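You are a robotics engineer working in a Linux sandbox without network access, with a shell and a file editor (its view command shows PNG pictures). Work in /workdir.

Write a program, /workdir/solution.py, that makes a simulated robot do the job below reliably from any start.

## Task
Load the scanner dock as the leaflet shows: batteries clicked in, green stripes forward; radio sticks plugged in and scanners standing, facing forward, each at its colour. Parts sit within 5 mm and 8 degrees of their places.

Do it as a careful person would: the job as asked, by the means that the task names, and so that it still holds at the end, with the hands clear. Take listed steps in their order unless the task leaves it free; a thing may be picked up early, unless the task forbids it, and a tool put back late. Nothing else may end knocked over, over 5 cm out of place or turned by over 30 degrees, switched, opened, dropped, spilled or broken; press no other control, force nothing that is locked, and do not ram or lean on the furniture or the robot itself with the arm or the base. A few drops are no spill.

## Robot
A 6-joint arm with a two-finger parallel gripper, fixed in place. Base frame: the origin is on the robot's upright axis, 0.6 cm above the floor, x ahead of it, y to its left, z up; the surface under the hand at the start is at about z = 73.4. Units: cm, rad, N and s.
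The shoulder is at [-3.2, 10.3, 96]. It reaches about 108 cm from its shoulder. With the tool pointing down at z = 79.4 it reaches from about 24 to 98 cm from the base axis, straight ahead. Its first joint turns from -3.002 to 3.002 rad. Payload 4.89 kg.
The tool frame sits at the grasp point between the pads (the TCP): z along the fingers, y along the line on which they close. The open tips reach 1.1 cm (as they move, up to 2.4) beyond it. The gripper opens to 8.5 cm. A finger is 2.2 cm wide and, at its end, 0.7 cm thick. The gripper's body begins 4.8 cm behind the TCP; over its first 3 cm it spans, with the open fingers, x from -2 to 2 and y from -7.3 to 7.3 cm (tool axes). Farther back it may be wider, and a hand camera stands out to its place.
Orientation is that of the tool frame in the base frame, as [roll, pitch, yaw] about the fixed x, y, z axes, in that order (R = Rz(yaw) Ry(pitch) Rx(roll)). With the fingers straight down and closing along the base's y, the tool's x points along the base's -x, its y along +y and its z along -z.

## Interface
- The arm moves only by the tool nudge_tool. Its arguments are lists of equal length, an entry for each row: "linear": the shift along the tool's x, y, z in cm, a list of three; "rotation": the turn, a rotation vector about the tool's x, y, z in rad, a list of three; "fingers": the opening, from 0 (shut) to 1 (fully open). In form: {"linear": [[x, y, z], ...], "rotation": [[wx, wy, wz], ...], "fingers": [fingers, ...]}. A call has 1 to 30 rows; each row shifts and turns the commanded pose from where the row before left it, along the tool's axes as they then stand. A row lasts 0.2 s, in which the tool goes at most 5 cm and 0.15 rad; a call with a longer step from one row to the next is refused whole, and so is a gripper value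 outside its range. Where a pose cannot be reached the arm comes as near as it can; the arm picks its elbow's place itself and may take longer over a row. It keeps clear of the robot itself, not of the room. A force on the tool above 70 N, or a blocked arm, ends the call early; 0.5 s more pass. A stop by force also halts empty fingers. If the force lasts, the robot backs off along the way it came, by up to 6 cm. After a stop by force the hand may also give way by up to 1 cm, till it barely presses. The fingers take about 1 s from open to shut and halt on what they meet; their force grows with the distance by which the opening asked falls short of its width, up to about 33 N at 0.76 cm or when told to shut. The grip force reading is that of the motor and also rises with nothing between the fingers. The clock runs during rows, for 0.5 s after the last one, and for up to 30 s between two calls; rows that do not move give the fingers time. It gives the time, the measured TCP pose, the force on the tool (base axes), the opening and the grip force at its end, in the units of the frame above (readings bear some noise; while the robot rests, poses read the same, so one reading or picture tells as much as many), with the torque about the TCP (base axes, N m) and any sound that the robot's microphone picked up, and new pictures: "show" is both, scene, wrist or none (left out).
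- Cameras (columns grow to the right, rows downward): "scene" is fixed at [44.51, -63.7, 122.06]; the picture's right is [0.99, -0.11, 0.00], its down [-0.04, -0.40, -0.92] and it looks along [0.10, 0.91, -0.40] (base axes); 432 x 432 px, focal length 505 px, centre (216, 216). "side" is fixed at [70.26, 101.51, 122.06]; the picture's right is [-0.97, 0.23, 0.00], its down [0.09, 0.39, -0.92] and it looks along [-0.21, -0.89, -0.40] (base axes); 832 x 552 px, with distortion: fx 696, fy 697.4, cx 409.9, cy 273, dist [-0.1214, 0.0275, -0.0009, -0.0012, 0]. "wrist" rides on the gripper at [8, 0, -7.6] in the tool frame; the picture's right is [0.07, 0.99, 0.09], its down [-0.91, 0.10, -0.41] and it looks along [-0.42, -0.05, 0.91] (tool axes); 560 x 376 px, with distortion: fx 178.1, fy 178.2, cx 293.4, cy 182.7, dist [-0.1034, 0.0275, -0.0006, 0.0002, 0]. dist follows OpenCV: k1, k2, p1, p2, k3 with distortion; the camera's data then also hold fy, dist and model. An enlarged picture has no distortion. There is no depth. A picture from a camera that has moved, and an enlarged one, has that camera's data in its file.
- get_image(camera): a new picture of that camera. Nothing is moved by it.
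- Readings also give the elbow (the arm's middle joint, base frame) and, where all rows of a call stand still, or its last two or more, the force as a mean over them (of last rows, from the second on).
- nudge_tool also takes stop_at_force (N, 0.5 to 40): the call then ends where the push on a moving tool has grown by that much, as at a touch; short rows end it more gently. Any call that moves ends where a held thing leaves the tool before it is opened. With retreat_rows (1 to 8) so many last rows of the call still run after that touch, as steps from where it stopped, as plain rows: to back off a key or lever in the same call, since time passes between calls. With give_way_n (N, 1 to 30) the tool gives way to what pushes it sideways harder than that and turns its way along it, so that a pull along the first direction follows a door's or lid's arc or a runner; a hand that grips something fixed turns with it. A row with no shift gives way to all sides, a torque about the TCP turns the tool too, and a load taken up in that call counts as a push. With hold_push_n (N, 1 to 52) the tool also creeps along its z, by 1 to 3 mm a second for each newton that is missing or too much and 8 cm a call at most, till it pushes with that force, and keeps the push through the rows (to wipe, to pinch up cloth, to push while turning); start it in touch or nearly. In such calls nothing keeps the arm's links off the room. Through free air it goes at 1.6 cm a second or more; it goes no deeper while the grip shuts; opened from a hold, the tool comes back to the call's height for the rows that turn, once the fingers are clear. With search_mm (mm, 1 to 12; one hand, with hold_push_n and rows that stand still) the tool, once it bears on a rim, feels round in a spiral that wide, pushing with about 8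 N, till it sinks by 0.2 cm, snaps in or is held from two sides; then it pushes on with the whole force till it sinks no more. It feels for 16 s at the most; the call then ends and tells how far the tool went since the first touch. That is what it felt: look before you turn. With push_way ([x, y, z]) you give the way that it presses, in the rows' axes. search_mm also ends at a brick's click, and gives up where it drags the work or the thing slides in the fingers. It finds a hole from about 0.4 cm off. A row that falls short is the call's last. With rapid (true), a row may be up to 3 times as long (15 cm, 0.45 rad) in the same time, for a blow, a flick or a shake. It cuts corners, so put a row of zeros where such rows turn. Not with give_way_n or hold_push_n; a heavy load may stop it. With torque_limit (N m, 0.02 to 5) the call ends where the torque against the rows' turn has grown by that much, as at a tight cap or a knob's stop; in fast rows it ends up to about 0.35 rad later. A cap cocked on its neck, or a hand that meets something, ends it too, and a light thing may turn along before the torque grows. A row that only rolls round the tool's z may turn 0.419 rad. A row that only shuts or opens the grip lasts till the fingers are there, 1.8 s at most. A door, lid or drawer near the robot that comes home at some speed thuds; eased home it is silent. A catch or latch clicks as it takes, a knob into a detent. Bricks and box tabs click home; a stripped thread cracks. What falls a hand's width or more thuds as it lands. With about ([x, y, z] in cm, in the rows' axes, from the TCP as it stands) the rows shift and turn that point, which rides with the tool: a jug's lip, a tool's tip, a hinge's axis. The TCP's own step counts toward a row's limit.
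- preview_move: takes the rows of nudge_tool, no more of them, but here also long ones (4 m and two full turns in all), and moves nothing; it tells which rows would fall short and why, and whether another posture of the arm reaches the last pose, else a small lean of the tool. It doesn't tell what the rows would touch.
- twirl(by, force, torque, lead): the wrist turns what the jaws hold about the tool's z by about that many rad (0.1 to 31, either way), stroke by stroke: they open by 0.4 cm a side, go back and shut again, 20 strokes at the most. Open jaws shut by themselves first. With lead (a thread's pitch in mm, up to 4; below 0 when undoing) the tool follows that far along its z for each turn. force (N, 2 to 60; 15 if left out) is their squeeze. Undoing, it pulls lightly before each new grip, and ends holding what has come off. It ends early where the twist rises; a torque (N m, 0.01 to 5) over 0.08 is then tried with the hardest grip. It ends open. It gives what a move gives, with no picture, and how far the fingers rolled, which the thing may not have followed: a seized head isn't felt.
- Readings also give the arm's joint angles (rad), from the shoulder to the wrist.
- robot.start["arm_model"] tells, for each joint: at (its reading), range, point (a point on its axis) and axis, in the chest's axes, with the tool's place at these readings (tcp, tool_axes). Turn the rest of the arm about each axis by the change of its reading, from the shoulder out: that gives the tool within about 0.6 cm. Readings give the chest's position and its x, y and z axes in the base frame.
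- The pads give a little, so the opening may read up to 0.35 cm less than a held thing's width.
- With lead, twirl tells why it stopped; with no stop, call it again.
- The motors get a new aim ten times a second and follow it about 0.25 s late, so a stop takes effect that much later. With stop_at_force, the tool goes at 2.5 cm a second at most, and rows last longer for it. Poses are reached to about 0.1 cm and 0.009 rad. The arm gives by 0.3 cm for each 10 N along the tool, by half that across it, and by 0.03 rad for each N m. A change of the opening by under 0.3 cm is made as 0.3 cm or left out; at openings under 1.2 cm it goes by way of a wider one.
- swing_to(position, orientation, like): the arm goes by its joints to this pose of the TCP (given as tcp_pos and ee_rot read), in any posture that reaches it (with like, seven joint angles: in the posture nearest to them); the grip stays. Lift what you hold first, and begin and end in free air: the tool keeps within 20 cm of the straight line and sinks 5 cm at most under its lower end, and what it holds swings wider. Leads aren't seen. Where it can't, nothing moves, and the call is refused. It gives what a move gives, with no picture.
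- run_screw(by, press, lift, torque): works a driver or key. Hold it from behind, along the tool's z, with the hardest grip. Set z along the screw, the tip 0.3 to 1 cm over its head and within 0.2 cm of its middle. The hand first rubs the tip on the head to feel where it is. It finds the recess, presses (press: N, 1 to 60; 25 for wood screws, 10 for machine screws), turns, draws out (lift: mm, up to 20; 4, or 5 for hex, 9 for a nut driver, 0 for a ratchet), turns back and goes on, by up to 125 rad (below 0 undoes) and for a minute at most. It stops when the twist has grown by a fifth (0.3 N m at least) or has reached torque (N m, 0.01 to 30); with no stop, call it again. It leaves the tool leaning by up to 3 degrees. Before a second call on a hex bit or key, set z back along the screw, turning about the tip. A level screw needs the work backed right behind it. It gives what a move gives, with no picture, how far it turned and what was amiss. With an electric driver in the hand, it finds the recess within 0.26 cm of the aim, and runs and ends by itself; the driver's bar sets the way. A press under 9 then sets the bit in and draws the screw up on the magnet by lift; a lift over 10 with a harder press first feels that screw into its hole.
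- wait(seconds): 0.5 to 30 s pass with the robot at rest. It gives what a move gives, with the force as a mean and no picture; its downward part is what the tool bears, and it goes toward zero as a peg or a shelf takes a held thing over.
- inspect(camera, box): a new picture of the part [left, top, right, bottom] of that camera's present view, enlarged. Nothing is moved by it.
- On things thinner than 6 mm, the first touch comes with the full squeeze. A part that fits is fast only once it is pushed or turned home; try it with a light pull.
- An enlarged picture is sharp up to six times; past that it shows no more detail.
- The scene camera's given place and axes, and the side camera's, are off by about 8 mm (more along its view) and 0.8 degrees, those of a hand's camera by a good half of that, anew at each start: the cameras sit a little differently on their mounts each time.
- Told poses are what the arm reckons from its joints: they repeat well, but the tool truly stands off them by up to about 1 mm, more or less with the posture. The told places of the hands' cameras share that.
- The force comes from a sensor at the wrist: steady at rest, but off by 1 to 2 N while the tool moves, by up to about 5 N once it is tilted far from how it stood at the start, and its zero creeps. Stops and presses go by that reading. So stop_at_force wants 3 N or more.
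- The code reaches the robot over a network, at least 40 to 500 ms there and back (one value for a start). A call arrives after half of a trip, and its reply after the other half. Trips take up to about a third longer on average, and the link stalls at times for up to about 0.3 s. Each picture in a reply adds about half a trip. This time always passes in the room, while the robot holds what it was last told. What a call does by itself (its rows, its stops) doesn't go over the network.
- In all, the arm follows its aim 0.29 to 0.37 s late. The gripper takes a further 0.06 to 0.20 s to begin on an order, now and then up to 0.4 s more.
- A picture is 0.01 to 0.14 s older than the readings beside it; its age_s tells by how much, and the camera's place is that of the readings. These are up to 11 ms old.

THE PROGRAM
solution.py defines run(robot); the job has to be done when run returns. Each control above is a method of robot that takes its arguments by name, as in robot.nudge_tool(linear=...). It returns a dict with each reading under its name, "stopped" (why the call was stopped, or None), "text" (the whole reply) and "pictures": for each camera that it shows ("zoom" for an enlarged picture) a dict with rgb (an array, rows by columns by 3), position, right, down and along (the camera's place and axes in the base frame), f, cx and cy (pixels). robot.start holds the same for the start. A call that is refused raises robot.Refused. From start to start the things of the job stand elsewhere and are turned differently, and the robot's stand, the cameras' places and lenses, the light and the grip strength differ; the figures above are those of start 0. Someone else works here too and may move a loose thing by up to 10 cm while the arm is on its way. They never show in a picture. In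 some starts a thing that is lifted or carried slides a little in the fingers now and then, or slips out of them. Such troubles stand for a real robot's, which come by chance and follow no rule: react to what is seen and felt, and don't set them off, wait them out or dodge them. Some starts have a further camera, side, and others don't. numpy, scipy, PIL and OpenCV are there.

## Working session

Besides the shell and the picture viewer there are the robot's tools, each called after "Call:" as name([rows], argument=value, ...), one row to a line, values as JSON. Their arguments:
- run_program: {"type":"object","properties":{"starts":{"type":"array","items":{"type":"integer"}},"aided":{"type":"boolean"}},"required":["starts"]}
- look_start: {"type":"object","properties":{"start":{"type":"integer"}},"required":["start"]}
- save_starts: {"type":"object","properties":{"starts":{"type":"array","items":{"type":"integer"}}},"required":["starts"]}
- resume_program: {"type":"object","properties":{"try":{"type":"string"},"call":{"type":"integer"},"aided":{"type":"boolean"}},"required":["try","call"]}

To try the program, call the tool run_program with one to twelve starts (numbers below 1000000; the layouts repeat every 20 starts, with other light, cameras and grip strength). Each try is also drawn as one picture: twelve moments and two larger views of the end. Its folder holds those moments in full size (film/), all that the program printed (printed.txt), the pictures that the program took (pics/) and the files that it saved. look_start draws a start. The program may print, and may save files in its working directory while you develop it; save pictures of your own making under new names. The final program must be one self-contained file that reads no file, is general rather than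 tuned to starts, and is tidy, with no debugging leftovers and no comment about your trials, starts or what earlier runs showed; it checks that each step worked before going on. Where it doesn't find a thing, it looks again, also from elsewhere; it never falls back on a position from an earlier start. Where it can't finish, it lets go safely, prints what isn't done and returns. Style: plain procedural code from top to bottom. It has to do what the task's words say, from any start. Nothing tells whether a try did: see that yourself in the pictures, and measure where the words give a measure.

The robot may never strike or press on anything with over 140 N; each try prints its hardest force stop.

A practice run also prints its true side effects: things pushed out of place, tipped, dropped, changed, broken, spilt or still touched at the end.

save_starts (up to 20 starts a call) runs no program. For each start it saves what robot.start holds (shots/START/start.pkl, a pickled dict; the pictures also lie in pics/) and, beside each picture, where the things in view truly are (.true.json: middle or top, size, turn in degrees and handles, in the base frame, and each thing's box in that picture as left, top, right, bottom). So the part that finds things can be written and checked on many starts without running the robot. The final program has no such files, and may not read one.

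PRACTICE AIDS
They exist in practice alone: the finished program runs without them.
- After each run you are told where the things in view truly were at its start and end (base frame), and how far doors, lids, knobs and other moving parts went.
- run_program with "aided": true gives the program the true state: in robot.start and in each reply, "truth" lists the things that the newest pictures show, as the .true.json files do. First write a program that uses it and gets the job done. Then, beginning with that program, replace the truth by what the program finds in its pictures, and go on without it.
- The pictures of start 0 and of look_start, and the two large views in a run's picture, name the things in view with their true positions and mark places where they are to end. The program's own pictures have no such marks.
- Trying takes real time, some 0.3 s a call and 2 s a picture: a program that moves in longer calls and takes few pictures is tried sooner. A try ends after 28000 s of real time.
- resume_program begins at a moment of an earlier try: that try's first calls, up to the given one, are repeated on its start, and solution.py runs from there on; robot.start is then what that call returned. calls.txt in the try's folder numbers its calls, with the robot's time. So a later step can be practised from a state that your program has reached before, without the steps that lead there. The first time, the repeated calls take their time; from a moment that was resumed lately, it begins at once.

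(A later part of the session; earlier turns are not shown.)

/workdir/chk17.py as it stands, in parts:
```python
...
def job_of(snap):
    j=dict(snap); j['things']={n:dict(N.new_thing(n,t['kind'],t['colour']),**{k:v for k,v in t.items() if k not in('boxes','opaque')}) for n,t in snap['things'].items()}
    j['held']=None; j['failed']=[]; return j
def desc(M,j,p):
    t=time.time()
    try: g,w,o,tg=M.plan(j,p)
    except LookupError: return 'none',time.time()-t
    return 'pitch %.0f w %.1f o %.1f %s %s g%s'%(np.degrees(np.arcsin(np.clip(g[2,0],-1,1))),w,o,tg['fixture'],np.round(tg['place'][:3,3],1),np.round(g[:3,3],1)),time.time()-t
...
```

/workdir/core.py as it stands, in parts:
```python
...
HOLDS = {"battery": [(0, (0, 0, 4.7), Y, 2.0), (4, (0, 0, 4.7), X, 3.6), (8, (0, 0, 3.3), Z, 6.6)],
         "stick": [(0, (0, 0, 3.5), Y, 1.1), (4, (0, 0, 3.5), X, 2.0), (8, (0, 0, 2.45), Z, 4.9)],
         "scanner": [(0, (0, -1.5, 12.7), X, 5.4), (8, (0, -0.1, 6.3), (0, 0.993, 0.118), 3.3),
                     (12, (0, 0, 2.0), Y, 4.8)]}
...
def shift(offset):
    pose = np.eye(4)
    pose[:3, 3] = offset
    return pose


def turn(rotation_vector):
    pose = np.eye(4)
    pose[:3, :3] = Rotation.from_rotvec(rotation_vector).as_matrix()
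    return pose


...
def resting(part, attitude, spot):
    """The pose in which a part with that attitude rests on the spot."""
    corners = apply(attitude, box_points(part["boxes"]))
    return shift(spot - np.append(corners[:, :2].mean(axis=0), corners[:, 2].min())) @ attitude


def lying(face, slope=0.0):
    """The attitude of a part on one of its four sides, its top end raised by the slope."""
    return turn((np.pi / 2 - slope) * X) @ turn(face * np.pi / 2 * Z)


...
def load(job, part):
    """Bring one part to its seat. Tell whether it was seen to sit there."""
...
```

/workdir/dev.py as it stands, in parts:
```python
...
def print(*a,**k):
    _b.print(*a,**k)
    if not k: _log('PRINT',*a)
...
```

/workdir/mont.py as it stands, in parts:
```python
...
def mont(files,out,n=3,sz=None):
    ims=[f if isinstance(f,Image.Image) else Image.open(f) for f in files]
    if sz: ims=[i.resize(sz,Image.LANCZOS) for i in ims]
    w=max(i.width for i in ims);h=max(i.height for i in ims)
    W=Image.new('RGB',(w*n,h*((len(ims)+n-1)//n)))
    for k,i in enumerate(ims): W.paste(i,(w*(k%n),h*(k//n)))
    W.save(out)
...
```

Call:
run_program(starts=[401,402,403,404,405,406,407,408,409,410])

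```text
start 401: the program ran to its end; ended at 446 s after 276 calls; force stops 0; side effects: none; picture: runs/043_start401/film.png
truly, at the start (base frame, cm): scanner dock middle [59.7, -32.8, 77.0], turned 143.0 degrees; yellow stocktake scanner middle [85.7, -13.1, 82.2], turned -126.0 degrees; blue stocktake scanner middle [80.0, -20.8, 82.2], turned -126.0 degrees; scanner battery middle [46.2, -54.9, 77.6], turned 20.0 degrees; scanner battery middle [41.2, -56.7, 77.6], turned -160.0 degrees; scanner battery middle [36.1, -58.5, 77.6], turned 20.0 degrees; yellow radio stick middle [35.8, -52.2, 76.7], turned 22.0 degrees; blue radio stick middle [42.4, -49.9, 76.7], turned 20.0 degrees; scanner dock leaflet middle [80.4, -53.5, 87.0], turned -145.0 degrees; battery holder middle [40.1, -53.9, 75.0], turned -160.0 degrees; scanner holder middle [84.5, -18.2, 75.4], turned -126.0 degrees
truly, at the end (base frame, cm): scanner dock middle [59.7, -32.8, 77.0], turned 143.0 degrees; yellow stocktake scanner middle [69.6, -40.3, 84.9], turned 143.0 degrees; blue stocktake scanner middle [49.8, -25.5, 84.8], turned 143.0 degrees; scanner battery middle [53.5, -32.1, 80.2], turned 144.0 degrees; scanner battery middle [57.8, -35.3, 80.2], turned 143.0 degrees; scanner battery middle [62.2, -38.6, 80.2], turned 144.0 degrees; yellow radio stick middle [66.3, -33.2, 78.5], turned 53.0 degrees; blue radio stick middle [57.5, -26.6, 78.5], turned -126.0 degrees; battery holder middle [40.1, -53.9, 75.0], turned -160.0 degrees; scanner dock leaflet middle [80.4, -53.5, 87.0], turned -145.0 degrees; scanner holder middle [84.5, -18.2, 75.4], turned -126.0 degrees
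All parts are seated in the dock.

start 402: the program ran to its end; ended at 529 s after 290 calls; force stops 0; side effects: none; picture: runs/043_start402/film.png
truly, at the start (base frame, cm): scanner dock middle [74.8, -23.0, 76.5], turned -124.0 degrees; yellow stocktake scanner middle [91.8, 3.9, 81.8], turned -119.0 degrees; blue stocktake scanner middle [87.1, -4.5, 81.8], turned -119.0 degrees; scanner battery middle [59.7, -42.2, 77.1], turned 64.0 degrees; scanner battery middle [57.3, -47.1, 77.1], turned -116.0 degrees; scanner battery middle [55.0, -51.9, 77.1], turned 64.0 degrees; yellow radio stick middle [53.4, -41.3, 76.3], turned -113.0 degrees; blue radio stick middle [50.4, -47.6, 76.3], turned -116.0 degrees
truly, at the end (base frame, cm): scanner dock middle [74.8, -23.0, 76.5], turned -124.0 degrees; yellow stocktake scanner middle [81.8, -12.7, 84.4], turned -124.0 degrees; blue stocktake scanner middle [68.0, -33.3, 84.4], turned -124.0 degrees; scanner battery middle [80.5, -20.2, 79.7], turned -124.0 degrees; scanner battery middle [74.5, -29.2, 79.7], turned -124.0 degrees; scanner battery middle [77.5, -24.7, 79.7], turned -124.0 degrees; yellow radio stick middle [74.9, -16.4, 78.0], turned -34.0 degrees; blue radio stick middle [68.7, -25.5, 78.0], turned -33.0 degrees; scanner dock leaflet middle [97.8, -34.0, 86.5], turned -131.0 degrees; battery holder middle [54.6, -45.8, 74.5], turned -116.0 degrees; scanner holder middle [91.3, -1.3, 74.9], turned -119.0 degrees
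All parts are seated in the dock.

start 403: the program ran to its end; ended at 437 s after 278 calls; force stops 0; side effects: none; picture: runs/043_start403/film.png
truly, at the start (base frame, cm): scanner dock middle [69.3, 12.9, 78.2], turned -78.0 degrees; yellow stocktake scanner middle [72.3, 38.6, 83.5], turned -97.0 degrees; blue stocktake scanner middle [73.5, 48.1, 83.5], turned -97.0 degrees; scanner battery middle [71.5, -12.1, 78.8], turned 101.0 degrees; scanner battery middle [72.2, -17.4, 78.8], turned -83.0 degrees; scanner battery middle [72.9, -22.8, 78.8], turned 97.0 degrees; yellow radio stick middle [66.7, -21.7, 78.0], turned 97.0 degrees; blue radio stick middle [65.8, -14.7, 78.0], turned 97.0 degrees; battery holder middle [69.2, -17.8, 76.2], turned -83.0 degrees; scanner dock leaflet middle [93.1, 1.9, 88.2], turned -89.0 degrees
truly, at the end (base frame, cm): scanner dock middle [69.3, 12.9, 78.2], turned -78.0 degrees; yellow stocktake scanner middle [66.9, 25.0, 86.1], turned -78.0 degrees; blue stocktake scanner middle [72.1, 0.9, 86.1], turned -78.0 degrees; scanner battery middle [71.3, 18.9, 81.5], turned -78.0 degrees; scanner battery middle [73.6, 8.3, 81.5], turned -78.0 degrees; scanner battery middle [72.4, 13.6, 81.5], turned -78.0 degrees; yellow radio stick middle [64.6, 17.5, 79.7], turned -168.0 degrees; blue radio stick middle [67.0, 6.8, 79.7], turned -168.0 degrees; scanner dock leaflet middle [93.1, 1.9, 88.2], turned -89.0 degrees; battery holder middle [69.2, -17.8, 76.2], turned -83.0 degrees
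All parts are seated in the dock.

start 404: the program ran to its end; ended at 757 s after 346 calls; force stops 0; side effects: none; picture: runs/043_start404/film.png
truly, at the start (base frame, cm): scanner dock middle [70.2, -30.0, 77.9], turned -140.0 degrees; yellow stocktake scanner middle [89.4, -11.2, 83.2], turned -92.0 degrees; blue stocktake scanner middle [89.8, -1.6, 83.2], turned -92.0 degrees; scanner battery middle [54.0, -51.3, 78.5], turned 42.0 degrees; scanner battery middle [50.1, -54.9, 78.5], turned -138.0 degrees; scanner battery middle [46.1, -58.5, 78.5], turned 42.0 degrees; yellow radio stick middle [48.6, -48.1, 77.7], turned 44.0 degrees; blue radio stick middle [43.4, -52.8, 77.7], turned 43.0 degrees; battery holder middle [48.0, -52.7, 75.9], turned -138.0 degrees
truly, at the end (base frame, cm): scanner dock middle [70.2, -30.0, 77.9], turned -140.0 degrees; yellow stocktake scanner middle [79.7, -22.2, 85.8], turned -140.0 degrees; blue stocktake scanner middle [60.8, -38.2, 85.8], turned -139.0 degrees; scanner battery middle [76.4, -28.9, 81.1], turned -139.0 degrees; scanner battery middle [68.2, -35.9, 81.1], turned -139.0 degrees; scanner battery middle [74.2, -25.3, 79.6], turned -45.0 degrees; yellow radio stick middle [72.0, -23.7, 79.4], turned 131.0 degrees; blue radio stick middle [63.7, -30.8, 79.4], turned 131.0 degrees; scanner dock leaflet middle [84.8, -48.8, 87.9], turned -134.0 degrees; battery holder middle [48.1, -52.8, 75.9], turned -138.0 degrees
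battery 3: it slipped out of the fingers
battery 3: it slipped out of the fingers
found no way to bring the battery 3 to its seat
found no way to bring the battery 3 to its seat
blue scanner: it slipped out of the fingers
blue scanner: it slipped out of the fingers
Not done: battery 3

start 405: the program ran to its end; ended at 482 s after 287 calls; force stops 0; side effects: none; picture: runs/043_start405/film.png
truly, at the start (base frame, cm): scanner dock middle [60.0, 35.7, 76.9], turned -97.0 degrees; yellow stocktake scanner middle [60.1, 68.8, 82.2], turned -89.0 degrees; blue stocktake scanner middle [60.3, 59.2, 82.2], turned -89.0 degrees; scanner battery middle [64.4, 13.3, 77.5], turned 95.0 degrees; scanner battery middle [64.9, 7.9, 77.5], turned -82.0 degrees; scanner battery middle [65.4, 2.5, 77.5], turned 95.0 degrees; yellow radio stick middle [59.2, 3.8, 76.7], turned 100.0 degrees; blue radio stick middle [58.6, 10.8, 76.7], turned 95.0 degrees; battery holder middle [61.9, 7.6, 74.9], turned -85.0 degrees
truly, at the end (base frame, cm): scanner dock middle [60.1, 35.7, 76.9], turned -97.0 degrees; yellow stocktake scanner middle [61.7, 48.0, 84.8], turned -97.0 degrees; blue stocktake scanner middle [58.7, 23.4, 84.8], turned -97.0 degrees; scanner battery middle [62.5, 30.0, 80.1], turned -97.0 degrees; scanner battery middle [63.9, 40.7, 80.1], turned -97.0 degrees; scanner battery middle [63.2, 35.3, 80.1], turned -98.0 degrees; yellow radio stick middle [57.2, 41.7, 78.4], turned 173.0 degrees; blue radio stick middle [55.8, 30.7, 78.4], turned 172.0 degrees; battery holder middle [61.9, 7.6, 74.9], turned -85.0 degrees; scanner dock leaflet middle [83.3, 43.2, 86.9], turned -88.0 degrees; scanner holder middle [62.2, 64.1,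 75.3], turned -89.0 degrees
All parts are seated in the dock.

start 406: the program ran to its end; ended at 1068 s after 570 calls; force stops 0; side effects: none; picture: runs/043_start406/film.png
truly, at the start (base frame, cm): scanner dock middle [65.0, -35.5, 76.5], turned 34.0 degrees; yellow stocktake scanner middle [84.2, -21.2, 81.7], turned -114.0 degrees; blue stocktake scanner middle [88.1, -12.4, 81.7], turned -114.0 degrees; scanner battery middle [47.5, -57.8, 77.1], turned 49.0 degrees; scanner battery middle [44.0, -61.8, 77.1], turned -131.0 degrees; scanner battery middle [40.4, -65.9, 77.1], turned 49.0 degrees; yellow radio stick middle [37.2, -60.5, 76.2], turned 49.0 degrees; blue radio stick middle [41.8, -55.2, 76.2], turned 49.0 degrees; scanner holder middle [88.0, -17.7, 74.9], turned -114.0 degrees
truly, at the end (base frame, cm): scanner dock middle [65.0, -35.5, 76.5], turned 34.0 degrees; yellow stocktake scanner middle [54.7, -42.5, 84.3], turned 34.0 degrees; blue stocktake scanner middle [75.2, -28.4, 84.3], turned 35.0 degrees; scanner battery middle [58.7, -36.0, 79.7], turned 34.0 degrees; scanner battery middle [67.6, -29.9, 79.7], turned 34.0 degrees; scanner battery middle [63.2, -32.9, 79.7], turned 34.0 degrees; yellow radio stick middle [62.5, -41.6, 77.9], turned 124.0 degrees; blue radio stick middle [71.6, -35.4, 77.9], turned 124.0 degrees; scanner dock leaflet middle [83.2, -53.9, 86.4], turned -135.0 degrees; scanner holder middle [87.9, -17.6, 74.9], turned -114.0 degrees; battery holder middle [41.7, -59.9, 74.5], turned -131.0 degrees
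yellow scanner: it would not go in
All parts are seated in the dock.

start 407: the program ran to its end; ended at 457 s after 288 calls; force stops 0; side effects: none; picture: runs/043_start407/film.png
truly, at the start (base frame, cm): scanner dock middle [59.3, -35.8, 76.8], turned -141.0 degrees; yellow stocktake scanner middle [90.3, -13.8, 82.1], turned -157.0 degrees; blue stocktake scanner middle [81.4, -17.5, 82.1], turned -157.0 degrees; scanner battery middle [41.1, -54.7, 77.4], turned -144.0 degrees; scanner battery middle [36.9, -58.0, 77.4], turned -143.0 degrees; scanner battery middle [32.7, -61.4, 77.4], turned 39.0 degrees; yellow radio stick middle [35.9, -51.2, 76.6], turned -141.0 degrees; blue radio stick middle [30.4, -55.5, 76.6], turned -141.0 degrees
truly, at the end (base frame, cm): scanner dock middle [59.3, -35.8, 76.8], turned -141.0 degrees; yellow stocktake scanner middle [69.1, -28.0, 84.7], turned -141.0 degrees; blue stocktake scanner middle [49.9, -43.7, 84.7], turned -141.0 degrees; scanner battery middle [57.1, -41.7, 80.0], turned -141.0 degrees; scanner battery middle [61.3, -38.2, 80.0], turned -141.0 degrees; scanner battery middle [65.5, -34.8, 80.0], turned -141.0 degrees; yellow radio stick middle [61.3, -29.5, 78.3], turned -51.0 degrees; blue radio stick middle [52.8, -36.5, 78.3], turned -51.0 degrees; scanner dock leaflet middle [70.8, -57.2, 86.8], turned -140.0 degrees; battery holder middle [35.0, -55.6, 74.8], turned -141.0 degrees
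All parts are seated in the dock.

start 408: the program ran to its end; ended at 514 s after 279 calls; force stops 0; side effects: none; picture: runs/043_start408/film.png
truly, at the start (base frame, cm): scanner dock middle [72.7, -33.3, 76.8], turned -126.0 degrees; yellow stocktake scanner middle [93.1, -1.9, 82.1], turned -129.0 degrees; blue stocktake scanner middle [87.1, -9.4, 82.1], turned -129.0 degrees; scanner battery middle [58.7, -54.3, 77.4], turned 37.0 degrees; scanner battery middle [54.4, -57.5, 77.4], turned -143.0 degrees; scanner battery middle [50.1, -60.7, 77.4], turned 36.0 degrees; yellow radio stick middle [53.6, -50.6, 76.6], turned 32.0 degrees; blue radio stick middle [48.0, -54.8, 76.6], turned -147.0 degrees
truly, at the end (base frame, cm): scanner dock middle [72.7, -33.3, 76.8], turned -126.0 degrees; yellow stocktake scanner middle [80.2, -23.4, 84.7], turned -127.0 degrees; blue stocktake scanner middle [65.5, -43.4, 84.7], turned -126.0 degrees; scanner battery middle [75.3, -35.2, 80.0], turned -126.0 degrees; scanner battery middle [72.1, -39.6, 80.0], turned -126.0 degrees; scanner battery middle [78.5, -30.9, 80.0], turned -126.0 degrees; yellow radio stick middle [73.0, -26.7, 78.3], turned -36.0 degrees; blue radio stick middle [66.5, -35.6, 78.3], turned -36.0 degrees; scanner dock leaflet middle [88.8, -50.4, 86.8], turned -131.0 degrees; battery holder middle [52.6, -55.1, 74.8], turned -143.0 degrees
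All parts are seated in the dock.

start 409: the program ran to its end; ended at 508 s after 299 calls; force stops 0; side effects: none; picture: runs/043_start409/film.png
truly, at the start (base frame, cm): scanner dock middle [76.1, -34.5, 77.5], turned -125.0 degrees; yellow stocktake scanner middle [100.5, -6.7, 82.8], turned -145.0 degrees; blue stocktake scanner middle [92.6, -12.3, 82.8], turned -145.0 degrees; scanner battery middle [59.6, -52.9, 78.1], turned 56.0 degrees; scanner battery middle [56.6, -57.4, 78.1], turned -124.0 degrees; scanner battery middle [53.5, -61.8, 78.1], turned 56.0 degrees; yellow radio stick middle [49.6, -56.9, 77.3], turned 59.0 degrees; blue radio stick middle [53.6, -51.1, 77.3], turned -121.0 degrees
truly, at the end (base frame, cm): scanner dock middle [76.1, -34.5, 77.5], turned -125.0 degrees; yellow stocktake scanner middle [83.3, -24.4, 85.4], turned -125.0 degrees; blue stocktake scanner middle [69.2, -44.8, 85.4], turned -125.0 degrees; scanner battery middle [81.8, -31.9, 80.7], turned -125.0 degrees; scanner battery middle [75.6, -40.8, 80.7], turned -125.0 degrees; scanner battery middle [78.7, -36.4, 80.7], turned -125.0 degrees; yellow radio stick middle [76.3, -28.0, 79.0], turned 145.0 degrees; blue radio stick middle [70.0, -37.0, 79.0], turned -35.0 degrees; scanner dock leaflet middle [95.1, -50.0, 87.5], turned -141.0 degrees; battery holder middle [54.1, -55.7, 75.5], turned -124.0 degrees
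battery 3: it slipped out of the fingers
All parts are seated in the dock.

start 410: the program ran to its end; ended at 465 s after 309 calls; force stops 0; side effects: none; picture: runs/043_start410/film.png
truly, at the start (base frame, cm): scanner dock middle [62.7, 30.3, 78.0], turned -107.0 degrees; yellow stocktake scanner middle [63.4, 69.3, 83.3], turned -95.0 degrees; blue stocktake scanner middle [62.6, 59.7, 83.3], turned -95.0 degrees; scanner battery middle [61.5, 5.8, 78.6], turned 100.0 degrees; scanner battery middle [62.5, 0.5, 78.6], turned -80.0 degrees; scanner battery middle [63.4, -4.8, 78.6], turned -82.0 degrees; yellow radio stick middle [55.9, 2.8, 77.8], turned -76.0 degrees; blue radio stick middle [57.2, -4.0, 77.8], turned 105.0 degrees; battery holder middle [59.5, -0.1, 76.0], turned -80.0 degrees
truly, at the end (base frame, cm): scanner dock middle [62.7, 30.3, 78.0], turned -107.0 degrees; yellow stocktake scanner middle [66.5, 42.2, 85.9], turned -107.0 degrees; blue stocktake scanner middle [59.3, 18.5, 85.9], turned -107.0 degrees; scanner battery middle [67.3, 34.6, 81.2], turned -107.0 degrees; scanner battery middle [65.7, 29.4, 81.2], turned -107.0 degrees; scanner battery middle [64.2, 24.2, 81.2], turned -107.0 degrees; yellow radio stick middle [60.8, 36.6, 79.5], turned -17.0 degrees; blue radio stick middle [57.7, 26.1, 79.5], turned 163.0 degrees; scanner dock leaflet middle [87.0, 23.9, 88.0], turned -85.0 degrees; battery holder middle [59.7, -0.1, 76.0], turned -80.0 degrees
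All parts are seated in the dock.
```

Call:
run_program(starts=[511,512,513,514,515,516,517,518,519,520])

```text
start 511: the program ran to its end; ended at 448 s after 285 calls; force stops 0; side effects: none; picture: runs/044_start511/film.png
truly, at the start (base frame, cm): scanner dock middle [65.2, -43.6, 78.1], turned -123.0 degrees; yellow stocktake scanner middle [88.9, -21.0, 83.3], turned -138.0 degrees; blue stocktake scanner middle [81.7, -27.3, 83.3], turned -138.0 degrees; scanner battery middle [46.0, -60.7, 78.7], turned 54.0 degrees; scanner battery middle [42.8, -65.0, 78.7], turned 56.0 degrees; scanner battery middle [39.6, -69.4, 78.7], turned 54.0 degrees; yellow radio stick middle [35.9, -64.3, 77.8], turned 54.0 degrees; blue radio stick middle [40.0, -58.6, 77.8], turned 54.0 degrees
truly, at the end (base frame, cm): scanner dock middle [65.2, -43.6, 78.1], turned -123.0 degrees; yellow stocktake scanner middle [72.2, -33.2, 85.9], turned -123.0 degrees; blue stocktake scanner middle [58.6, -54.1, 85.9], turned -123.0 degrees; scanner battery middle [70.8, -40.8, 81.3], turned -123.0 degrees; scanner battery middle [67.9, -45.3, 81.3], turned -123.0 degrees; scanner battery middle [64.9, -49.8, 81.3], turned -123.0 degrees; yellow radio stick middle [65.2, -37.0, 79.5], turned 147.0 degrees; blue radio stick middle [59.2, -46.2, 79.5], turned 147.0 degrees; scanner dock leaflet middle [76.6, -63.6, 88.0], turned -137.0 degrees; scanner holder middle [86.7, -25.7, 76.5], turned -138.0 degrees; battery holder middle [40.4, -63.2, 76.1], turned -126.0 degrees
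All parts are seated in the dock.

start 512: the program ran to its end; ended at 441 s after 276 calls; force stops 0; side effects: none; picture: runs/044_start512/film.png
truly, at the start (base frame, cm): scanner dock middle [66.9, 11.9, 76.9], turned -91.0 degrees; yellow stocktake scanner middle [64.3, 48.2, 82.1], turned -113.0 degrees; blue stocktake scanner middle [60.6, 39.3, 82.1], turned -113.0 degrees; scanner battery middle [63.7, -10.9, 77.5], turned 91.0 degrees; scanner battery middle [63.7, -16.3, 77.5], turned -89.0 degrees; scanner battery middle [63.8, -21.7, 77.5], turned 91.0 degrees; yellow radio stick middle [57.8, -19.9, 76.6], turned 91.0 degrees; blue radio stick middle [57.7, -12.9, 76.6], turned -87.0 degrees; scanner holder middle [64.3, 42.9, 75.3], turned -113.0 degrees
truly, at the end (base frame, cm): scanner dock middle [66.9, 11.9, 76.9], turned -91.0 degrees; yellow stocktake scanner middle [67.3, 24.3, 84.7], turned -91.0 degrees; blue stocktake scanner middle [66.8, -0.4, 84.7], turned -91.0 degrees; scanner battery middle [70.2, 17.3, 80.1], turned -91.0 degrees; scanner battery middle [70.0, 6.5, 80.1], turned -91.0 degrees; scanner battery middle [70.1, 11.9, 80.1], turned -91.0 degrees; yellow radio stick middle [63.4, 17.5, 78.3], turned 179.0 degrees; blue radio stick middle [63.2, 6.5, 78.3], turned -1.0 degrees; scanner dock leaflet middle [87.9, 16.8, 86.9], turned -96.0 degrees; battery holder middle [60.7, -16.3, 74.9], turned -89.0 degrees; scanner holder middle [64.3, 42.9, 75.3], turned -113.0 degrees
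All parts are seated in the dock.

start 513: the program ran to its end; ended at 452 s after 277 calls; force stops 0; side effects: none; picture: runs/044_start513/film.png
truly, at the start (base frame, cm): scanner dock middle [69.5, -19.3, 77.6], turned -134.0 degrees; yellow stocktake scanner middle [88.5, 8.4, 82.9], turned -114.0 degrees; blue stocktake scanner middle [84.7, -0.3, 82.9], turned -114.0 degrees; scanner battery middle [55.0, -41.4, 78.2], turned 49.0 degrees; scanner battery middle [51.5, -45.5, 78.2], turned -131.0 degrees; scanner battery middle [47.9, -49.5, 78.2], turned 49.0 degrees; yellow radio stick middle [44.6, -44.1, 77.4], turned -135.0 degrees; blue radio stick middle [49.3, -38.9, 77.4], turned 49.0 degrees; battery holder middle [49.2, -43.5, 75.6], turned -131.0 degrees
truly, at the end (base frame, cm): scanner dock middle [69.5, -19.3, 77.6], turned -134.0 degrees; yellow stocktake scanner middle [78.1, -10.5, 85.5], turned -134.0 degrees; blue stocktake scanner middle [60.9, -28.3, 85.5], turned -134.0 degrees; scanner battery middle [75.5, -17.6, 80.8], turned -134.0 degrees; scanner battery middle [68.0, -25.4, 80.8], turned -134.0 degrees; scanner battery middle [71.8, -21.5, 80.8], turned -134.0 degrees; yellow radio stick middle [70.7, -12.8, 79.1], turned -44.0 degrees; blue radio stick middle [63.1, -20.7, 79.1], turned 136.0 degrees; scanner dock leaflet middle [92.3, -31.6, 87.6], turned -126.0 degrees; battery holder middle [49.2, -43.4, 75.6], turned -132.0 degrees; scanner holder middle [88.5, 3.2, 76.0], turned -114.0 degrees
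All parts are seated in the dock.

start 514: the program ran to its end; ended at 533 s after 310 calls; force stops 0; side effects: none; picture: runs/044_start514/film.png
truly, at the start (base frame, cm): scanner dock middle [78.1, -26.8, 77.4], turned -122.0 degrees; yellow stocktake scanner middle [94.9, -10.4, 82.6], turned -124.0 degrees; blue stocktake scanner middle [100.3, -2.4, 82.6], turned -125.0 degrees; scanner battery middle [62.9, -51.1, 78.0], turned 43.0 degrees; scanner battery middle [58.9, -54.7, 78.0], turned -137.0 degrees; scanner battery middle [55.0, -58.4, 78.0], turned 43.0 degrees; yellow radio stick middle [52.3, -52.7, 77.1], turned 43.0 degrees; blue radio stick middle [57.4, -47.9, 77.1], turned 43.0 degrees
truly, at the end (base frame, cm): scanner dock middle [78.1, -26.8, 77.4], turned -122.0 degrees; yellow stocktake scanner middle [84.9, -16.4, 85.2], turned -122.0 degrees; blue stocktake scanner middle [71.7, -37.3, 85.2], turned -122.0 degrees; scanner battery middle [80.8, -28.5, 80.6], turned -122.0 degrees; scanner battery middle [78.0, -33.1, 80.6], turned -122.0 degrees; scanner battery middle [83.7, -23.9, 80.6], turned -122.0 degrees; yellow radio stick middle [78.0, -20.2, 78.9], turned 148.0 degrees; blue radio stick middle [72.2, -29.5, 78.9], turned 148.0 degrees; scanner dock leaflet middle [90.8, -49.3, 87.4], turned -123.0 degrees; battery holder middle [56.8, -52.4, 75.4], turned -137.0 degrees; scanner holder middle [99.3, -7.6, 75.8], turned -124.0 degrees
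battery 1: it slipped out of the fingers
All parts are seated in the dock.

start 515: the program ran to its end; ended at 558 s after 291 calls; force stops 0; side effects: none; picture: runs/044_start515/film.png
truly, at the start (base frame, cm): scanner dock middle [77.1, -25.7, 78.3], turned 76.0 degrees; yellow stocktake scanner middle [100.6, -1.8, 83.5], turned -118.0 degrees; blue stocktake scanner middle [96.1, -10.3, 83.5], turned -119.0 degrees; scanner battery middle [66.3, -49.2, 78.9], turned 38.0 degrees; scanner battery middle [62.0, -52.5, 78.9], turned -142.0 degrees; scanner battery middle [57.7, -55.8, 78.9], turned -144.0 degrees; yellow radio stick middle [61.1, -45.6, 78.0], turned 38.0 degrees; blue radio stick middle [55.6, -49.9, 78.0], turned 38.0 degrees
truly, at the end (base frame, cm): scanner dock middle [77.1, -25.7, 78.3], turned 76.0 degrees; yellow stocktake scanner middle [73.9, -37.7, 86.1], turned 76.0 degrees; blue stocktake scanner middle [80.1, -13.7, 86.1], turned 75.0 degrees; scanner battery middle [75.4, -19.7, 81.5], turned 75.0 degrees; scanner battery middle [74.0, -25.0, 81.5], turned 76.0 degrees; scanner battery middle [72.7, -30.2, 81.5], turned 76.0 degrees; yellow radio stick middle [79.3, -32.0, 79.7], turned -14.0 degrees; blue radio stick middle [82.0, -21.3, 79.7], turned 166.0 degrees; battery holder middle [60.2, -50.2, 76.3], turned -142.0 degrees; scanner dock leaflet middle [98.5, -44.8, 88.3], turned -128.0 degrees
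All parts are seated in the dock.

start 516: the program ran to its end; ended at 523 s after 303 calls; force stops 0; side effects: none; picture: runs/044_start516/film.png
truly, at the start (base frame, cm): scanner dock middle [64.5, 23.8, 77.1], turned -127.0 degrees; yellow stocktake scanner middle [67.2, 47.0, 82.4], turned -94.0 degrees; blue stocktake scanner middle [67.8, 56.6, 82.4], turned -94.0 degrees; scanner battery middle [72.4, -3.0, 77.7], turned 98.0 degrees; scanner battery middle [73.2, -8.4, 77.7], turned -82.0 degrees; scanner battery middle [73.9, -13.7, 77.7], turned 98.0 degrees; yellow radio stick middle [67.7, -12.7, 76.9], turned -85.0 degrees; blue radio stick middle [66.8, -5.8, 76.9], turned 98.0 degrees; battery holder middle [70.2, -8.8, 75.1], turned -82.0 degrees; duster middle [55.2, -51.5, 75.8], its own corners [[54.1, -53.8, 74.1], [65.6, -57.4, 74.1], [52.9, -36.5, 74.4], [39.8, -53.7, 74.3]], 37% lying open
truly, at the end (base frame, cm): scanner dock middle [64.5, 23.8, 77.1], turned -127.0 degrees; yellow stocktake scanner middle [72.0, 33.6, 85.0], turned -127.0 degrees; blue stocktake scanner middle [57.2, 13.8, 85.0], turned -127.0 degrees; scanner battery middle [70.3, 26.2, 80.3], turned -127.0 degrees; scanner battery middle [67.1, 21.9, 80.3], turned -127.0 degrees; scanner battery middle [63.8, 17.6, 80.3], turned -127.0 degrees; yellow radio stick middle [64.9, 30.4, 78.6], turned -37.0 degrees; blue radio stick middle [58.3, 21.6, 78.6], turned 143.0 degrees; scanner dock leaflet middle [91.6, 13.6, 87.1], turned -91.0 degrees; battery holder middle [70.2, -8.8, 75.1], turned -82.0 degrees; scanner holder middle [69.5, 51.7, 75.5], turned -94.0 degrees
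yellow scanner: it slid too far in the fingers
All parts are seated in the dock.

start 517: the program ran to its end; ended at 494 s after 274 calls; force stops 0; side effects: none; picture: runs/044_start517/film.png
truly, at the start (base frame, cm): scanner dock middle [66.5, -44.3, 77.1], turned -134.0 degrees; yellow stocktake scanner middle [90.2, -15.3, 82.4], turned -134.0 degrees; blue stocktake scanner middle [83.4, -22.2, 82.4], turned -134.0 degrees; scanner battery middle [50.3, -60.9, 77.7], turned 31.0 degrees; scanner battery middle [45.6, -63.7, 77.7], turned -149.0 degrees; scanner battery middle [41.0, -66.5, 77.7], turned 31.0 degrees; yellow radio stick middle [45.5, -56.7, 76.9], turned -149.0 degrees; blue radio stick middle [39.5, -60.3, 76.9], turned -153.0 degrees; battery holder middle [44.1, -61.1, 75.1], turned -149.0 degrees
truly, at the end (base frame, cm): scanner dock middle [66.5, -44.3, 77.1], turned -134.0 degrees; yellow stocktake scanner middle [75.2, -35.6, 85.0], turned -134.0 degrees; blue stocktake scanner middle [58.0, -53.5, 85.0], turned -133.0 degrees; scanner battery middle [68.8, -46.6, 80.3], turned -133.0 degrees; scanner battery middle [65.1, -50.5, 80.3], turned -133.0 degrees; scanner battery middle [72.5, -42.7, 80.3], turned -133.0 degrees; yellow radio stick middle [67.7, -37.9, 78.6], turned -43.0 degrees; blue radio stick middle [60.1, -45.8, 78.6], turned -44.0 degrees; scanner dock leaflet middle [86.2, -56.6, 87.1], turned -147.0 degrees; battery holder middle [44.1, -61.1, 75.1], turned -149.0 degrees; scanner holder middle [88.3, -20.2, 75.5], turned -134.0 degrees
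All parts are seated in the dock.

start 518: the program ran to its end; ended at 444 s after 275 calls; force stops 0; side effects: none; picture: runs/044_start518/film.png
truly, at the start (base frame, cm): scanner dock middle [65.4, 25.2, 78.0], turned -88.0 degrees; yellow stocktake scanner middle [65.3, 62.4, 83.3], turned -91.0 degrees; blue stocktake scanner middle [65.1, 52.8, 83.3], turned -91.0 degrees; scanner battery middle [66.1, -0.3, 78.6], turned 85.0 degrees; scanner battery middle [65.6, -5.7, 78.6], turned -95.0 degrees; scanner battery middle [65.1, -11.0, 78.6], turned 85.0 degrees; yellow radio stick middle [59.9, -1.6, 77.8], turned 85.0 degrees; blue radio stick middle [59.3, -8.6, 77.8], turned 85.0 degrees; battery holder middle [62.6, -5.4, 76.0], turned -95.0 degrees
truly, at the end (base frame, cm): scanner dock middle [65.4, 25.2, 78.0], turned -88.0 degrees; yellow stocktake scanner middle [65.2, 37.7, 85.9], turned -88.0 degrees; blue stocktake scanner middle [65.9, 12.7, 85.9], turned -88.0 degrees; scanner battery middle [68.4, 30.7, 81.2], turned -88.0 degrees; scanner battery middle [68.7, 19.9, 81.2], turned -88.0 degrees; scanner battery middle [68.6, 25.3, 81.2], turned -88.0 degrees; yellow radio stick middle [61.6, 30.6, 79.5], turned -178.0 degrees; blue radio stick middle [62.0, 19.6, 79.5], turned -178.0 degrees; scanner dock leaflet middle [89.4, 17.2, 88.0], turned -93.0 degrees; battery holder middle [62.6, -5.4, 76.0], turned -95.0 degrees
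All parts are seated in the dock.

start 519: the program ran to its end; ended at 566 s after 319 calls; force stops 0; side effects: none; picture: runs/044_start519/film.png
truly, at the start (base frame, cm): scanner dock middle [69.3, -25.6, 76.5], turned -45.0 degrees; yellow stocktake scanner middle [94.2, -9.2, 81.8], turned -164.0 degrees; blue stocktake scanner middle [85.0, -11.9, 81.8], turned -164.0 degrees; scanner battery middle [51.2, -51.1, 77.1], turned 50.0 degrees; scanner battery middle [47.7, -55.2, 77.1], turned -130.0 degrees; scanner battery middle [44.2, -59.4, 77.1], turned 50.0 degrees; yellow radio stick middle [45.4, -48.7, 76.3], turned -130.0 degrees; blue radio stick middle [40.9, -54.1, 76.3], turned 51.0 degrees; battery holder middle [45.4, -53.3, 74.5], turned -130.0 degrees; duster middle [6.7, -68.6, 75.2], its own corners [[4.2, -69.3, 73.5], [8.8, -80.4, 73.5], [16.6, -57.2, 73.8], [-4.9, -58.2, 73.7]], 37% lying open
truly, at the end (base frame, cm): scanner dock middle [69.3, -25.6, 76.5], turned -45.0 degrees; yellow stocktake scanner middle [60.7, -16.7, 84.4], turned -45.0 degrees; blue stocktake scanner middle [78.1, -34.3, 84.4], turned -45.0 degrees; scanner battery middle [75.4, -27.2, 79.7], turned -45.0 degrees; scanner battery middle [71.6, -23.3, 79.7], turned -45.0 degrees; scanner battery middle [67.8, -19.5, 79.7], turned -45.0 degrees; yellow radio stick middle [62.9, -24.2, 78.0], turned 44.0 degrees; blue radio stick middle [70.6, -32.0, 78.0], turned -135.0 degrees; scanner holder middle [90.2, -12.6, 74.9], turned -164.0 degrees; scanner dock leaflet middle [93.6, -43.5, 86.5], turned -137.0 degrees
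yellow scanner: it slipped out of the fingers
yellow scanner: it slipped out of the fingers
All parts are seated in the dock.

start 520: the program ran to its end; ended at 626 s after 290 calls; force stops 0; side effects: none; picture: runs/044_start520/film.png
truly, at the start (base frame, cm): scanner dock middle [66.6, 19.4, 76.9], turned 99.0 degrees; yellow stocktake scanner middle [63.1, 44.9, 82.2], turned -94.0 degrees; blue stocktake scanner middle [63.9, 54.4, 82.2], turned -94.0 degrees; scanner battery middle [63.5, -6.1, 77.5], turned 94.0 degrees; scanner battery middle [63.9, -11.4, 77.5], turned -86.0 degrees; scanner battery middle [64.3, -16.8, 77.5], turned 94.0 degrees; yellow radio stick middle [58.1, -15.4, 76.7], turned 94.0 degrees; blue radio stick middle [57.6, -8.4, 76.7], turned 94.0 degrees; battery holder middle [60.9, -11.7, 74.9], turned -86.0 degrees; duster middle [41.0, -50.9, 75.6], its own corners [[39.5, -53.0, 73.9], [50.2, -58.5, 73.9], [41.2, -35.8, 74.1], [25.4, -50.5, 74.1]], 37% lying open
truly, at the end (base frame, cm): scanner dock middle [66.6, 19.4, 76.9], turned 99.0 degrees; yellow stocktake scanner middle [68.4, 7.0, 84.8], turned 99.0 degrees; blue stocktake scanner middle [64.5, 31.7, 84.8], turned 99.0 degrees; scanner battery middle [64.3, 13.5, 80.1], turned 99.0 degrees; scanner battery middle [62.6, 24.2, 80.1], turned 99.0 degrees; scanner battery middle [63.4, 18.9, 80.1], turned 99.0 degrees; yellow radio stick middle [71.0, 14.5, 78.4], turned -171.0 degrees; blue radio stick middle [69.3, 25.4, 78.4], turned -171.0 degrees; scanner dock leaflet middle [88.3, 26.4, 86.9], turned -85.0 degrees; battery holder middle [60.9, -11.7, 74.9], turned -86.0 degrees; scanner holder middle [65.5, 49.5, 75.3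], turned -94.0 degrees
All parts are seated in the dock.
```

View /workdir/runs/043_start404/film.png

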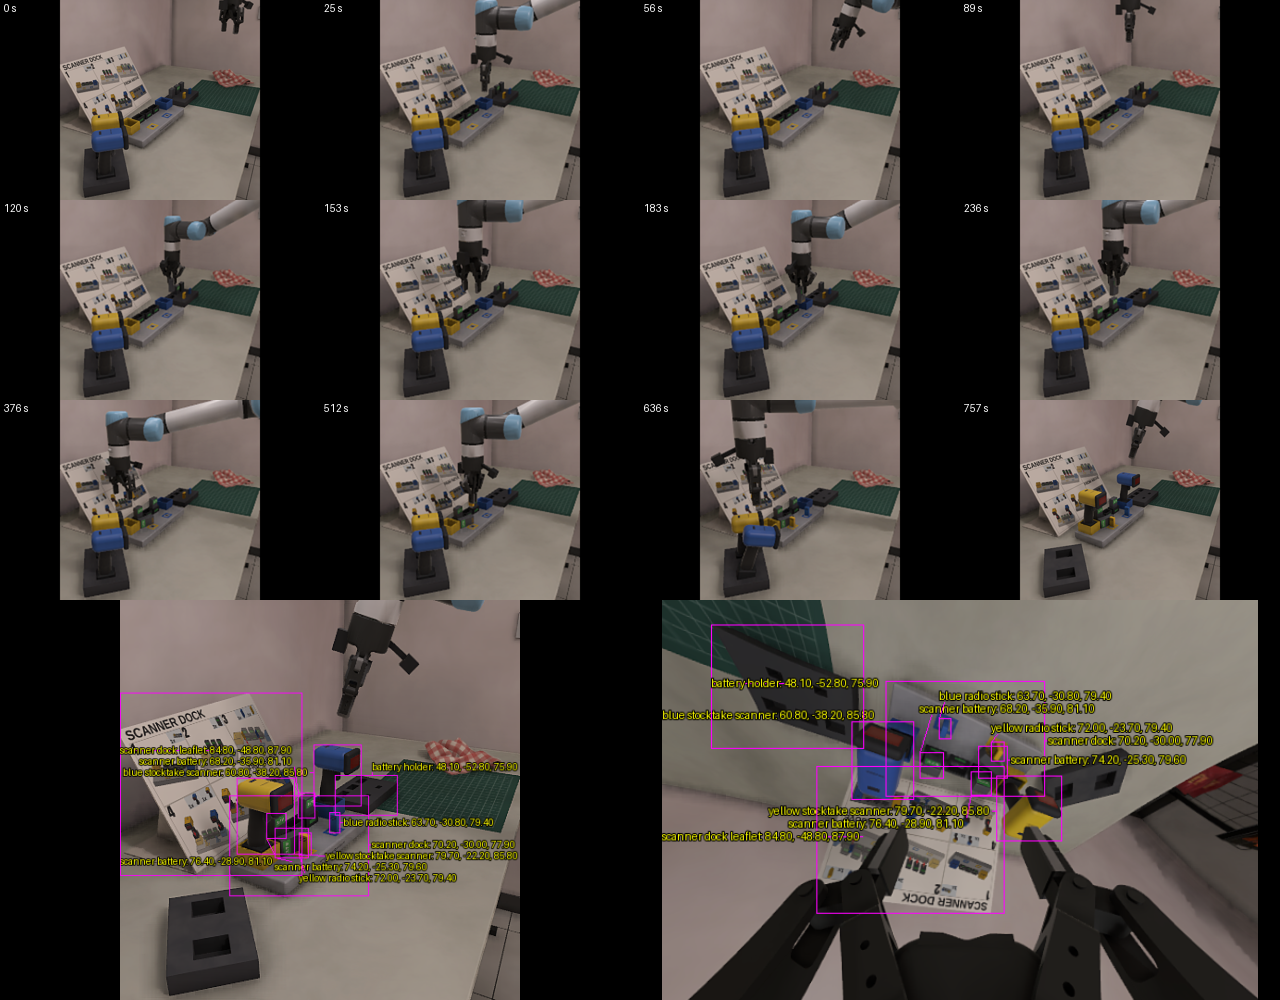

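```bash
cd /workdir && ls runs/043_start404/pics | grep png | tr '\n' ' '; echo; grep -n inspect runs/043_start404/calls.txt | cut -d: -f2 | cut -d' ' -f1,2 | tr '\n' ';'; echo; cat mont.py; ls runs/043_start406/pics | grep png | wc -l; ls runs/043_start404/pics | head -5; cat runs/043_start404/pics/$(ls runs/043_start404/pics | grep json | sed -n 8p)
```

```text
000_scene.png 000_side.png 000_wrist.png 003_zoom.png 008_zoom.png 011_zoom.png 013_zoom.png 016_zoom.png 019_zoom.png 023_zoom.png 025_zoom.png 030_zoom.png 035_zoom.png 038_zoom.png 043_zoom.png 046_zoom.png 049_zoom.png 051_zoom.png 055_zoom.png 057_zoom.png 060_zoom.png 062_zoom.png 065_zoom.png 067_zoom.png 071_zoom.png 079_zoom.png 082_zoom.png 083_zoom.png 099_zoom.png 104_zoom.png 108_zoom.png 110_zoom.png 113_zoom.png 120_zoom.png 124_zoom.png 125_zoom.png 140_zoom.png 142_zoom.png 145_zoom.png 148_zoom.png 151_zoom.png 158_zoom.png 164_zoom.png 166_zoom.png 170_zoom.png 174_zoom.png 180_zoom.png 190_zoom.png 192_zoom.png 195_zoom.png 199_zoom.png 203_zoom.png 205_zoom.png 209_zoom.png 213_zoom.png 218_zoom.png 220_zoom.png 223_zoom.png 231_zoom.png 234_zoom.png 235_zoom.png 248_zoom.png 253_zoom.png 258_zoom.png 260_zoom.png 263_zoom.png 271_zoom.png 274_zoom.png 275_zoom.png 288_zoom.png 290_zoom.png 294_zoom.png 297_zoom.png 300_zoom.png 304_zoom.png 310_zoom.png 313_zoom.png 316_zoom.png 323_zoom.png 325_zoom.png 330_zoom.png 334_zoom.png 339_zoom.png 342_zoom.png 343_zoom.png 351_zoom.png 353_zoom.png 356_zoom.png 359_zoom.png 363_zoom.png 367_zoom.png 370_zoom.png 373_zoom.png 374_zoom.png 383_zoom.png 385_zoom.png 388_zoom.png 
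3 3.7;7 8.8;9 12.2;11 15.0;13 18.2;16 23.0;19 25.9;21 29.6;24 37.4;28 53.7;30 55.9;34 68.4;36 77.7;38 83.1;40 85.0;43 89.5;45 92.5;47 96.8;49 99.5;51 103.0;53 104.8;56 113.8;62 126.7;65 128.9;66 129.1;80 151.7;84 157.2;87 164.8;89 166.7;92 170.3;98 179.6;101 182.9;102 183.0;115 207.7;117 209.5;120 217.3;122 219.2;125 222.8;131 236.1;137 245.4;139 247.4;142 281.1;146 287.7;151 326.4;160 341.5;162 343.7;164 376.0;168 382.4;171 412.2;173 414.1;176 447.2;180 453.7;184 494.1;186 495.9;189 499.9;196 511.6;199 516.0;200 516.2;213 534.0;217 544.3;222 558.3;224 560.1;227 563.7;234 575.2;237 579.5;238 579.6;251 597.5;253 599.3;256 606.1;259 613.3;262 617.2;266 623.7;271 635.6;274 642.8;277 649.5;284 661.0;286 662.5;290 670.6;294 676.9;299 685.9;302 688.9;303 689.6;311 703.1;313 705.4;315 711.4;318 718.6;322 723.6;326 729.9;329 733.9;332 736.9;333 737.6;341 751.6;343 753.0;346 756.5;
import sys
from PIL import Image
def mont(files,out,n=3,sz=None):
    ims=[f if isinstance(f,Image.Image) else Image.open(f) for f in files]
    if sz: ims=[i.resize(sz,Image.LANCZOS) for i in ims]
    w=max(i.width for i in ims);h=max(i.height for i in ims)
    W=Image.new('RGB',(w*n,h*((len(ims)+n-1)//n)))
    for k,i in enumerate(ims): W.paste(i,(w*(k%n),h*(k//n)))
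    W.save(out)
if __name__=='__main__':
    mont(sys.argv[3:],sys.argv[1],int(sys.argv[2]))
142
000_scene.json
000_scene.png
000_side.json
000_side.png
000_wrist.json
{"position": [67.55, -34.52, 101.11], "right": [-0.8707, 0.4911, -0.0259], "down": [0.4187, 0.7678, 0.485], "along": [0.2581, 0.4114, -0.8742], "f": 355.8, "cx": 267.2, "cy": 296.0, "age_s": 0.114}
```

```bash
cd /workdir && python -c "
from mont import mont
mont(['runs/043_start404/pics/%03d_zoom.png'%i for i in (158,164,166,170,174,180,190,192,195,199,209,213)],'v.png',4,(400,268))"
```

```text
(no output)
```

View /workdir/v.png

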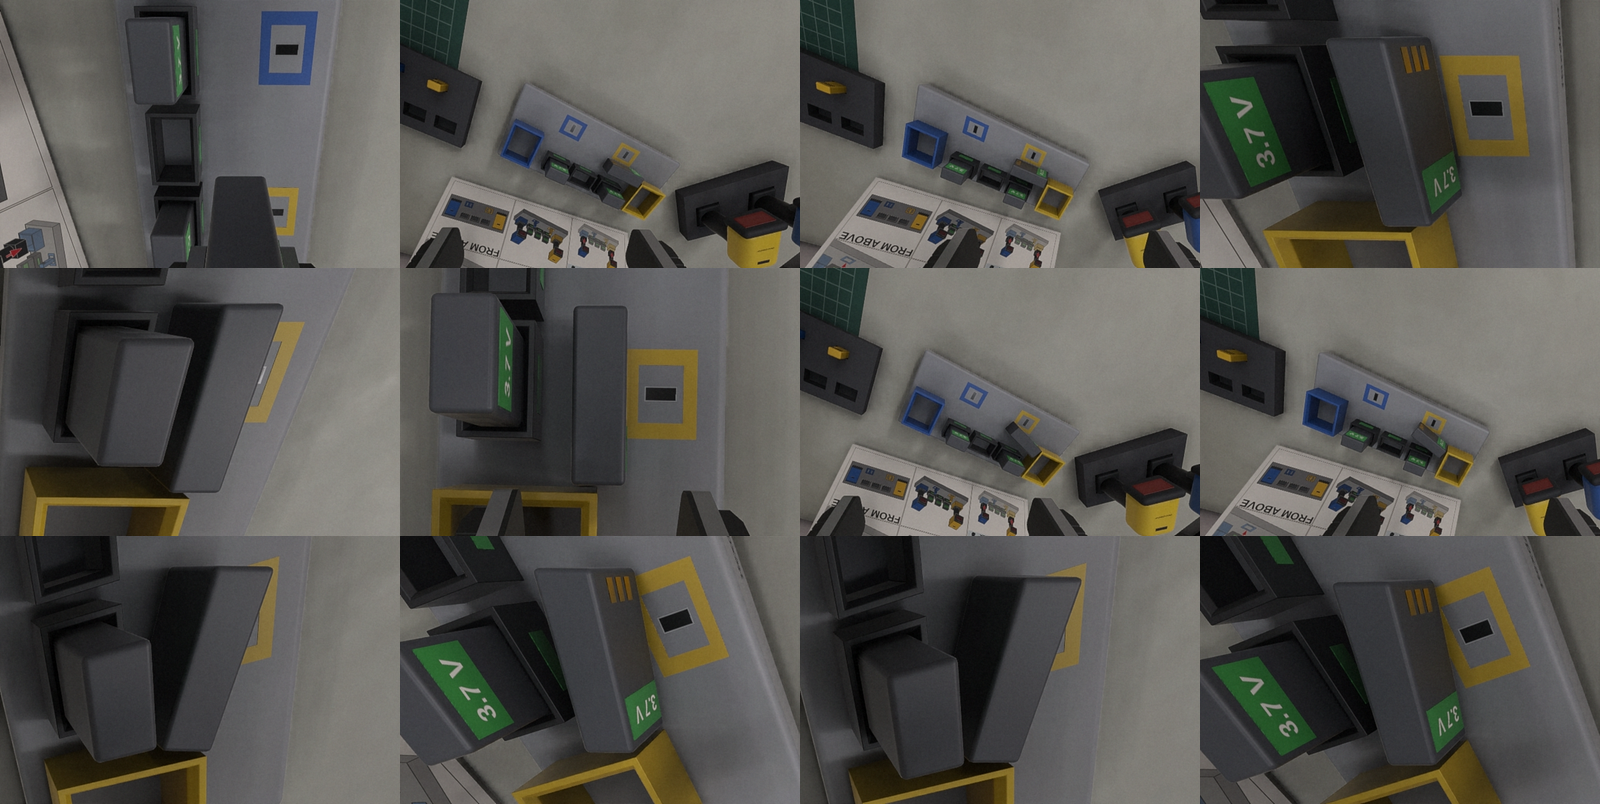

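```bash
cd /workdir && cmp core.py solution.py && cat > chk19.py <<'E'
import sys,pickle,numpy as np,time
args=sys.argv[1:]; sys.argv=sys.argv[:1]
from chk17 import job_of,desc
import core as N
from core import *
V=pickle.load(open('runs/036_start124/views.pkl','rb'))
j=job_of(V[22][1]); T=j['things']; D=T['dock']['pose']
for n,x in (('battery 1',-5.4),('battery 2',5.4)): T[n]['pose']=D@shift((x,3.2,3.2)); T[n]['stands_in']='dock'
p=T['battery 3']; p['stands_in']=None; p['front_known']=True
old=list(HOLDS['battery'])
for skew in (0,5,10,15,20):
    for y in (-1.0,-0.6):
        p['pose']=D@resting(p,turn(np.radians(-90-skew)*Z)@lying(1),np.array((-6.1,y,3.2)))
        HOLDS['battery']=old; a=desc(N,j,p)
        HOLDS['battery']=old+[(10,(0,0,1.5),Y,2.0),(12,(0,0,1.5),X,3.6)]; b=desc(N,j,p)
        print(skew,y,np.round((inv(D)@p['pose'])[:3,1:3].T,2).tolist(),a,b,flush=True)
E
python chk19.py; grep -n inspect runs/043_start406/calls.txt | cut -d: -f2 | cut -d' ' -f1,2 | tail -90 | tr '\n' ';'; ls runs/043_start406/pics | grep png | tail -90 | cut -c1-3 | tr '\n' ' '
```

```text
0 plans compared
0 -1.0 [[-0.0, 1.0, 0.0], [-1.0, -0.0, 0.0]] ('pitch 0 w 6.6 o 8.5 tray [-1.7 -0.   4.4] g[ 1.6 -1.8  3.3]', 28.51389789581299) ('pitch 0 w 6.6 o 8.5 tray [-1.7 -0.   4.4] g[ 1.6 -1.8  3.3]', 43.607415199279785)
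0 -0.6 [[-0.0, 1.0, 0.0], [-1.0, -0.0, 0.0]] ('none', 27.005417823791504) ('none', 40.412943840026855)
5 -1.0 [[0.09, 1.0, 0.0], [-1.0, 0.09, 0.0]] ('pitch -0 w 6.6 o 8.5 tray [1.7 0.  3.6] g[ 0.5 -2.4  3.3]', 31.65634775161743) ('pitch -0 w 6.6 o 8.5 tray [-8.3  0.   3.6] g[ 0.5 -2.4  3.3]', 42.954718351364136)
5 -0.6 [[0.09, 1.0, 0.0], [-1.0, 0.09, 0.0]] ('none', 26.42894744873047) ('none', 39.95504283905029)
10 -1.0 [[0.17, 0.98, 0.0], [-0.98, 0.17, 0.0]] ('none', 25.396944761276245) ('pitch -60 w 2.0 o 3.2 dock [-0.  -6.5  5. ] g[ 2.6 -0.   0. ]', 41.555805921554565)
10 -0.6 [[0.17, 0.98, 0.0], [-0.98, 0.17, 0.0]] ('none', 27.51796865463257) ('none', 41.9668173789978)
15 -1.0 [[0.26, 0.97, 0.0], [-0.97, 0.26, 0.0]] ('none', 27.637138843536377) ('pitch -60 w 2.0 o 3.2 dock [-0.  -6.5  5. ] g[ 2.2 -0.   0.2]', 43.13800859451294)
15 -0.6 [[0.26, 0.97, 0.0], [-0.97, 0.26, 0.0]] ('none', 27.83930993080139) ('pitch -45 w 2.0 o 3.2 dock [-0.  -6.5  5. ] g[ 2.7 -0.  -0. ]', 45.90249252319336)
Still running in the background as job /tmp/bash_jobs.1000/241ecc4504d4 (pid 11883).
```

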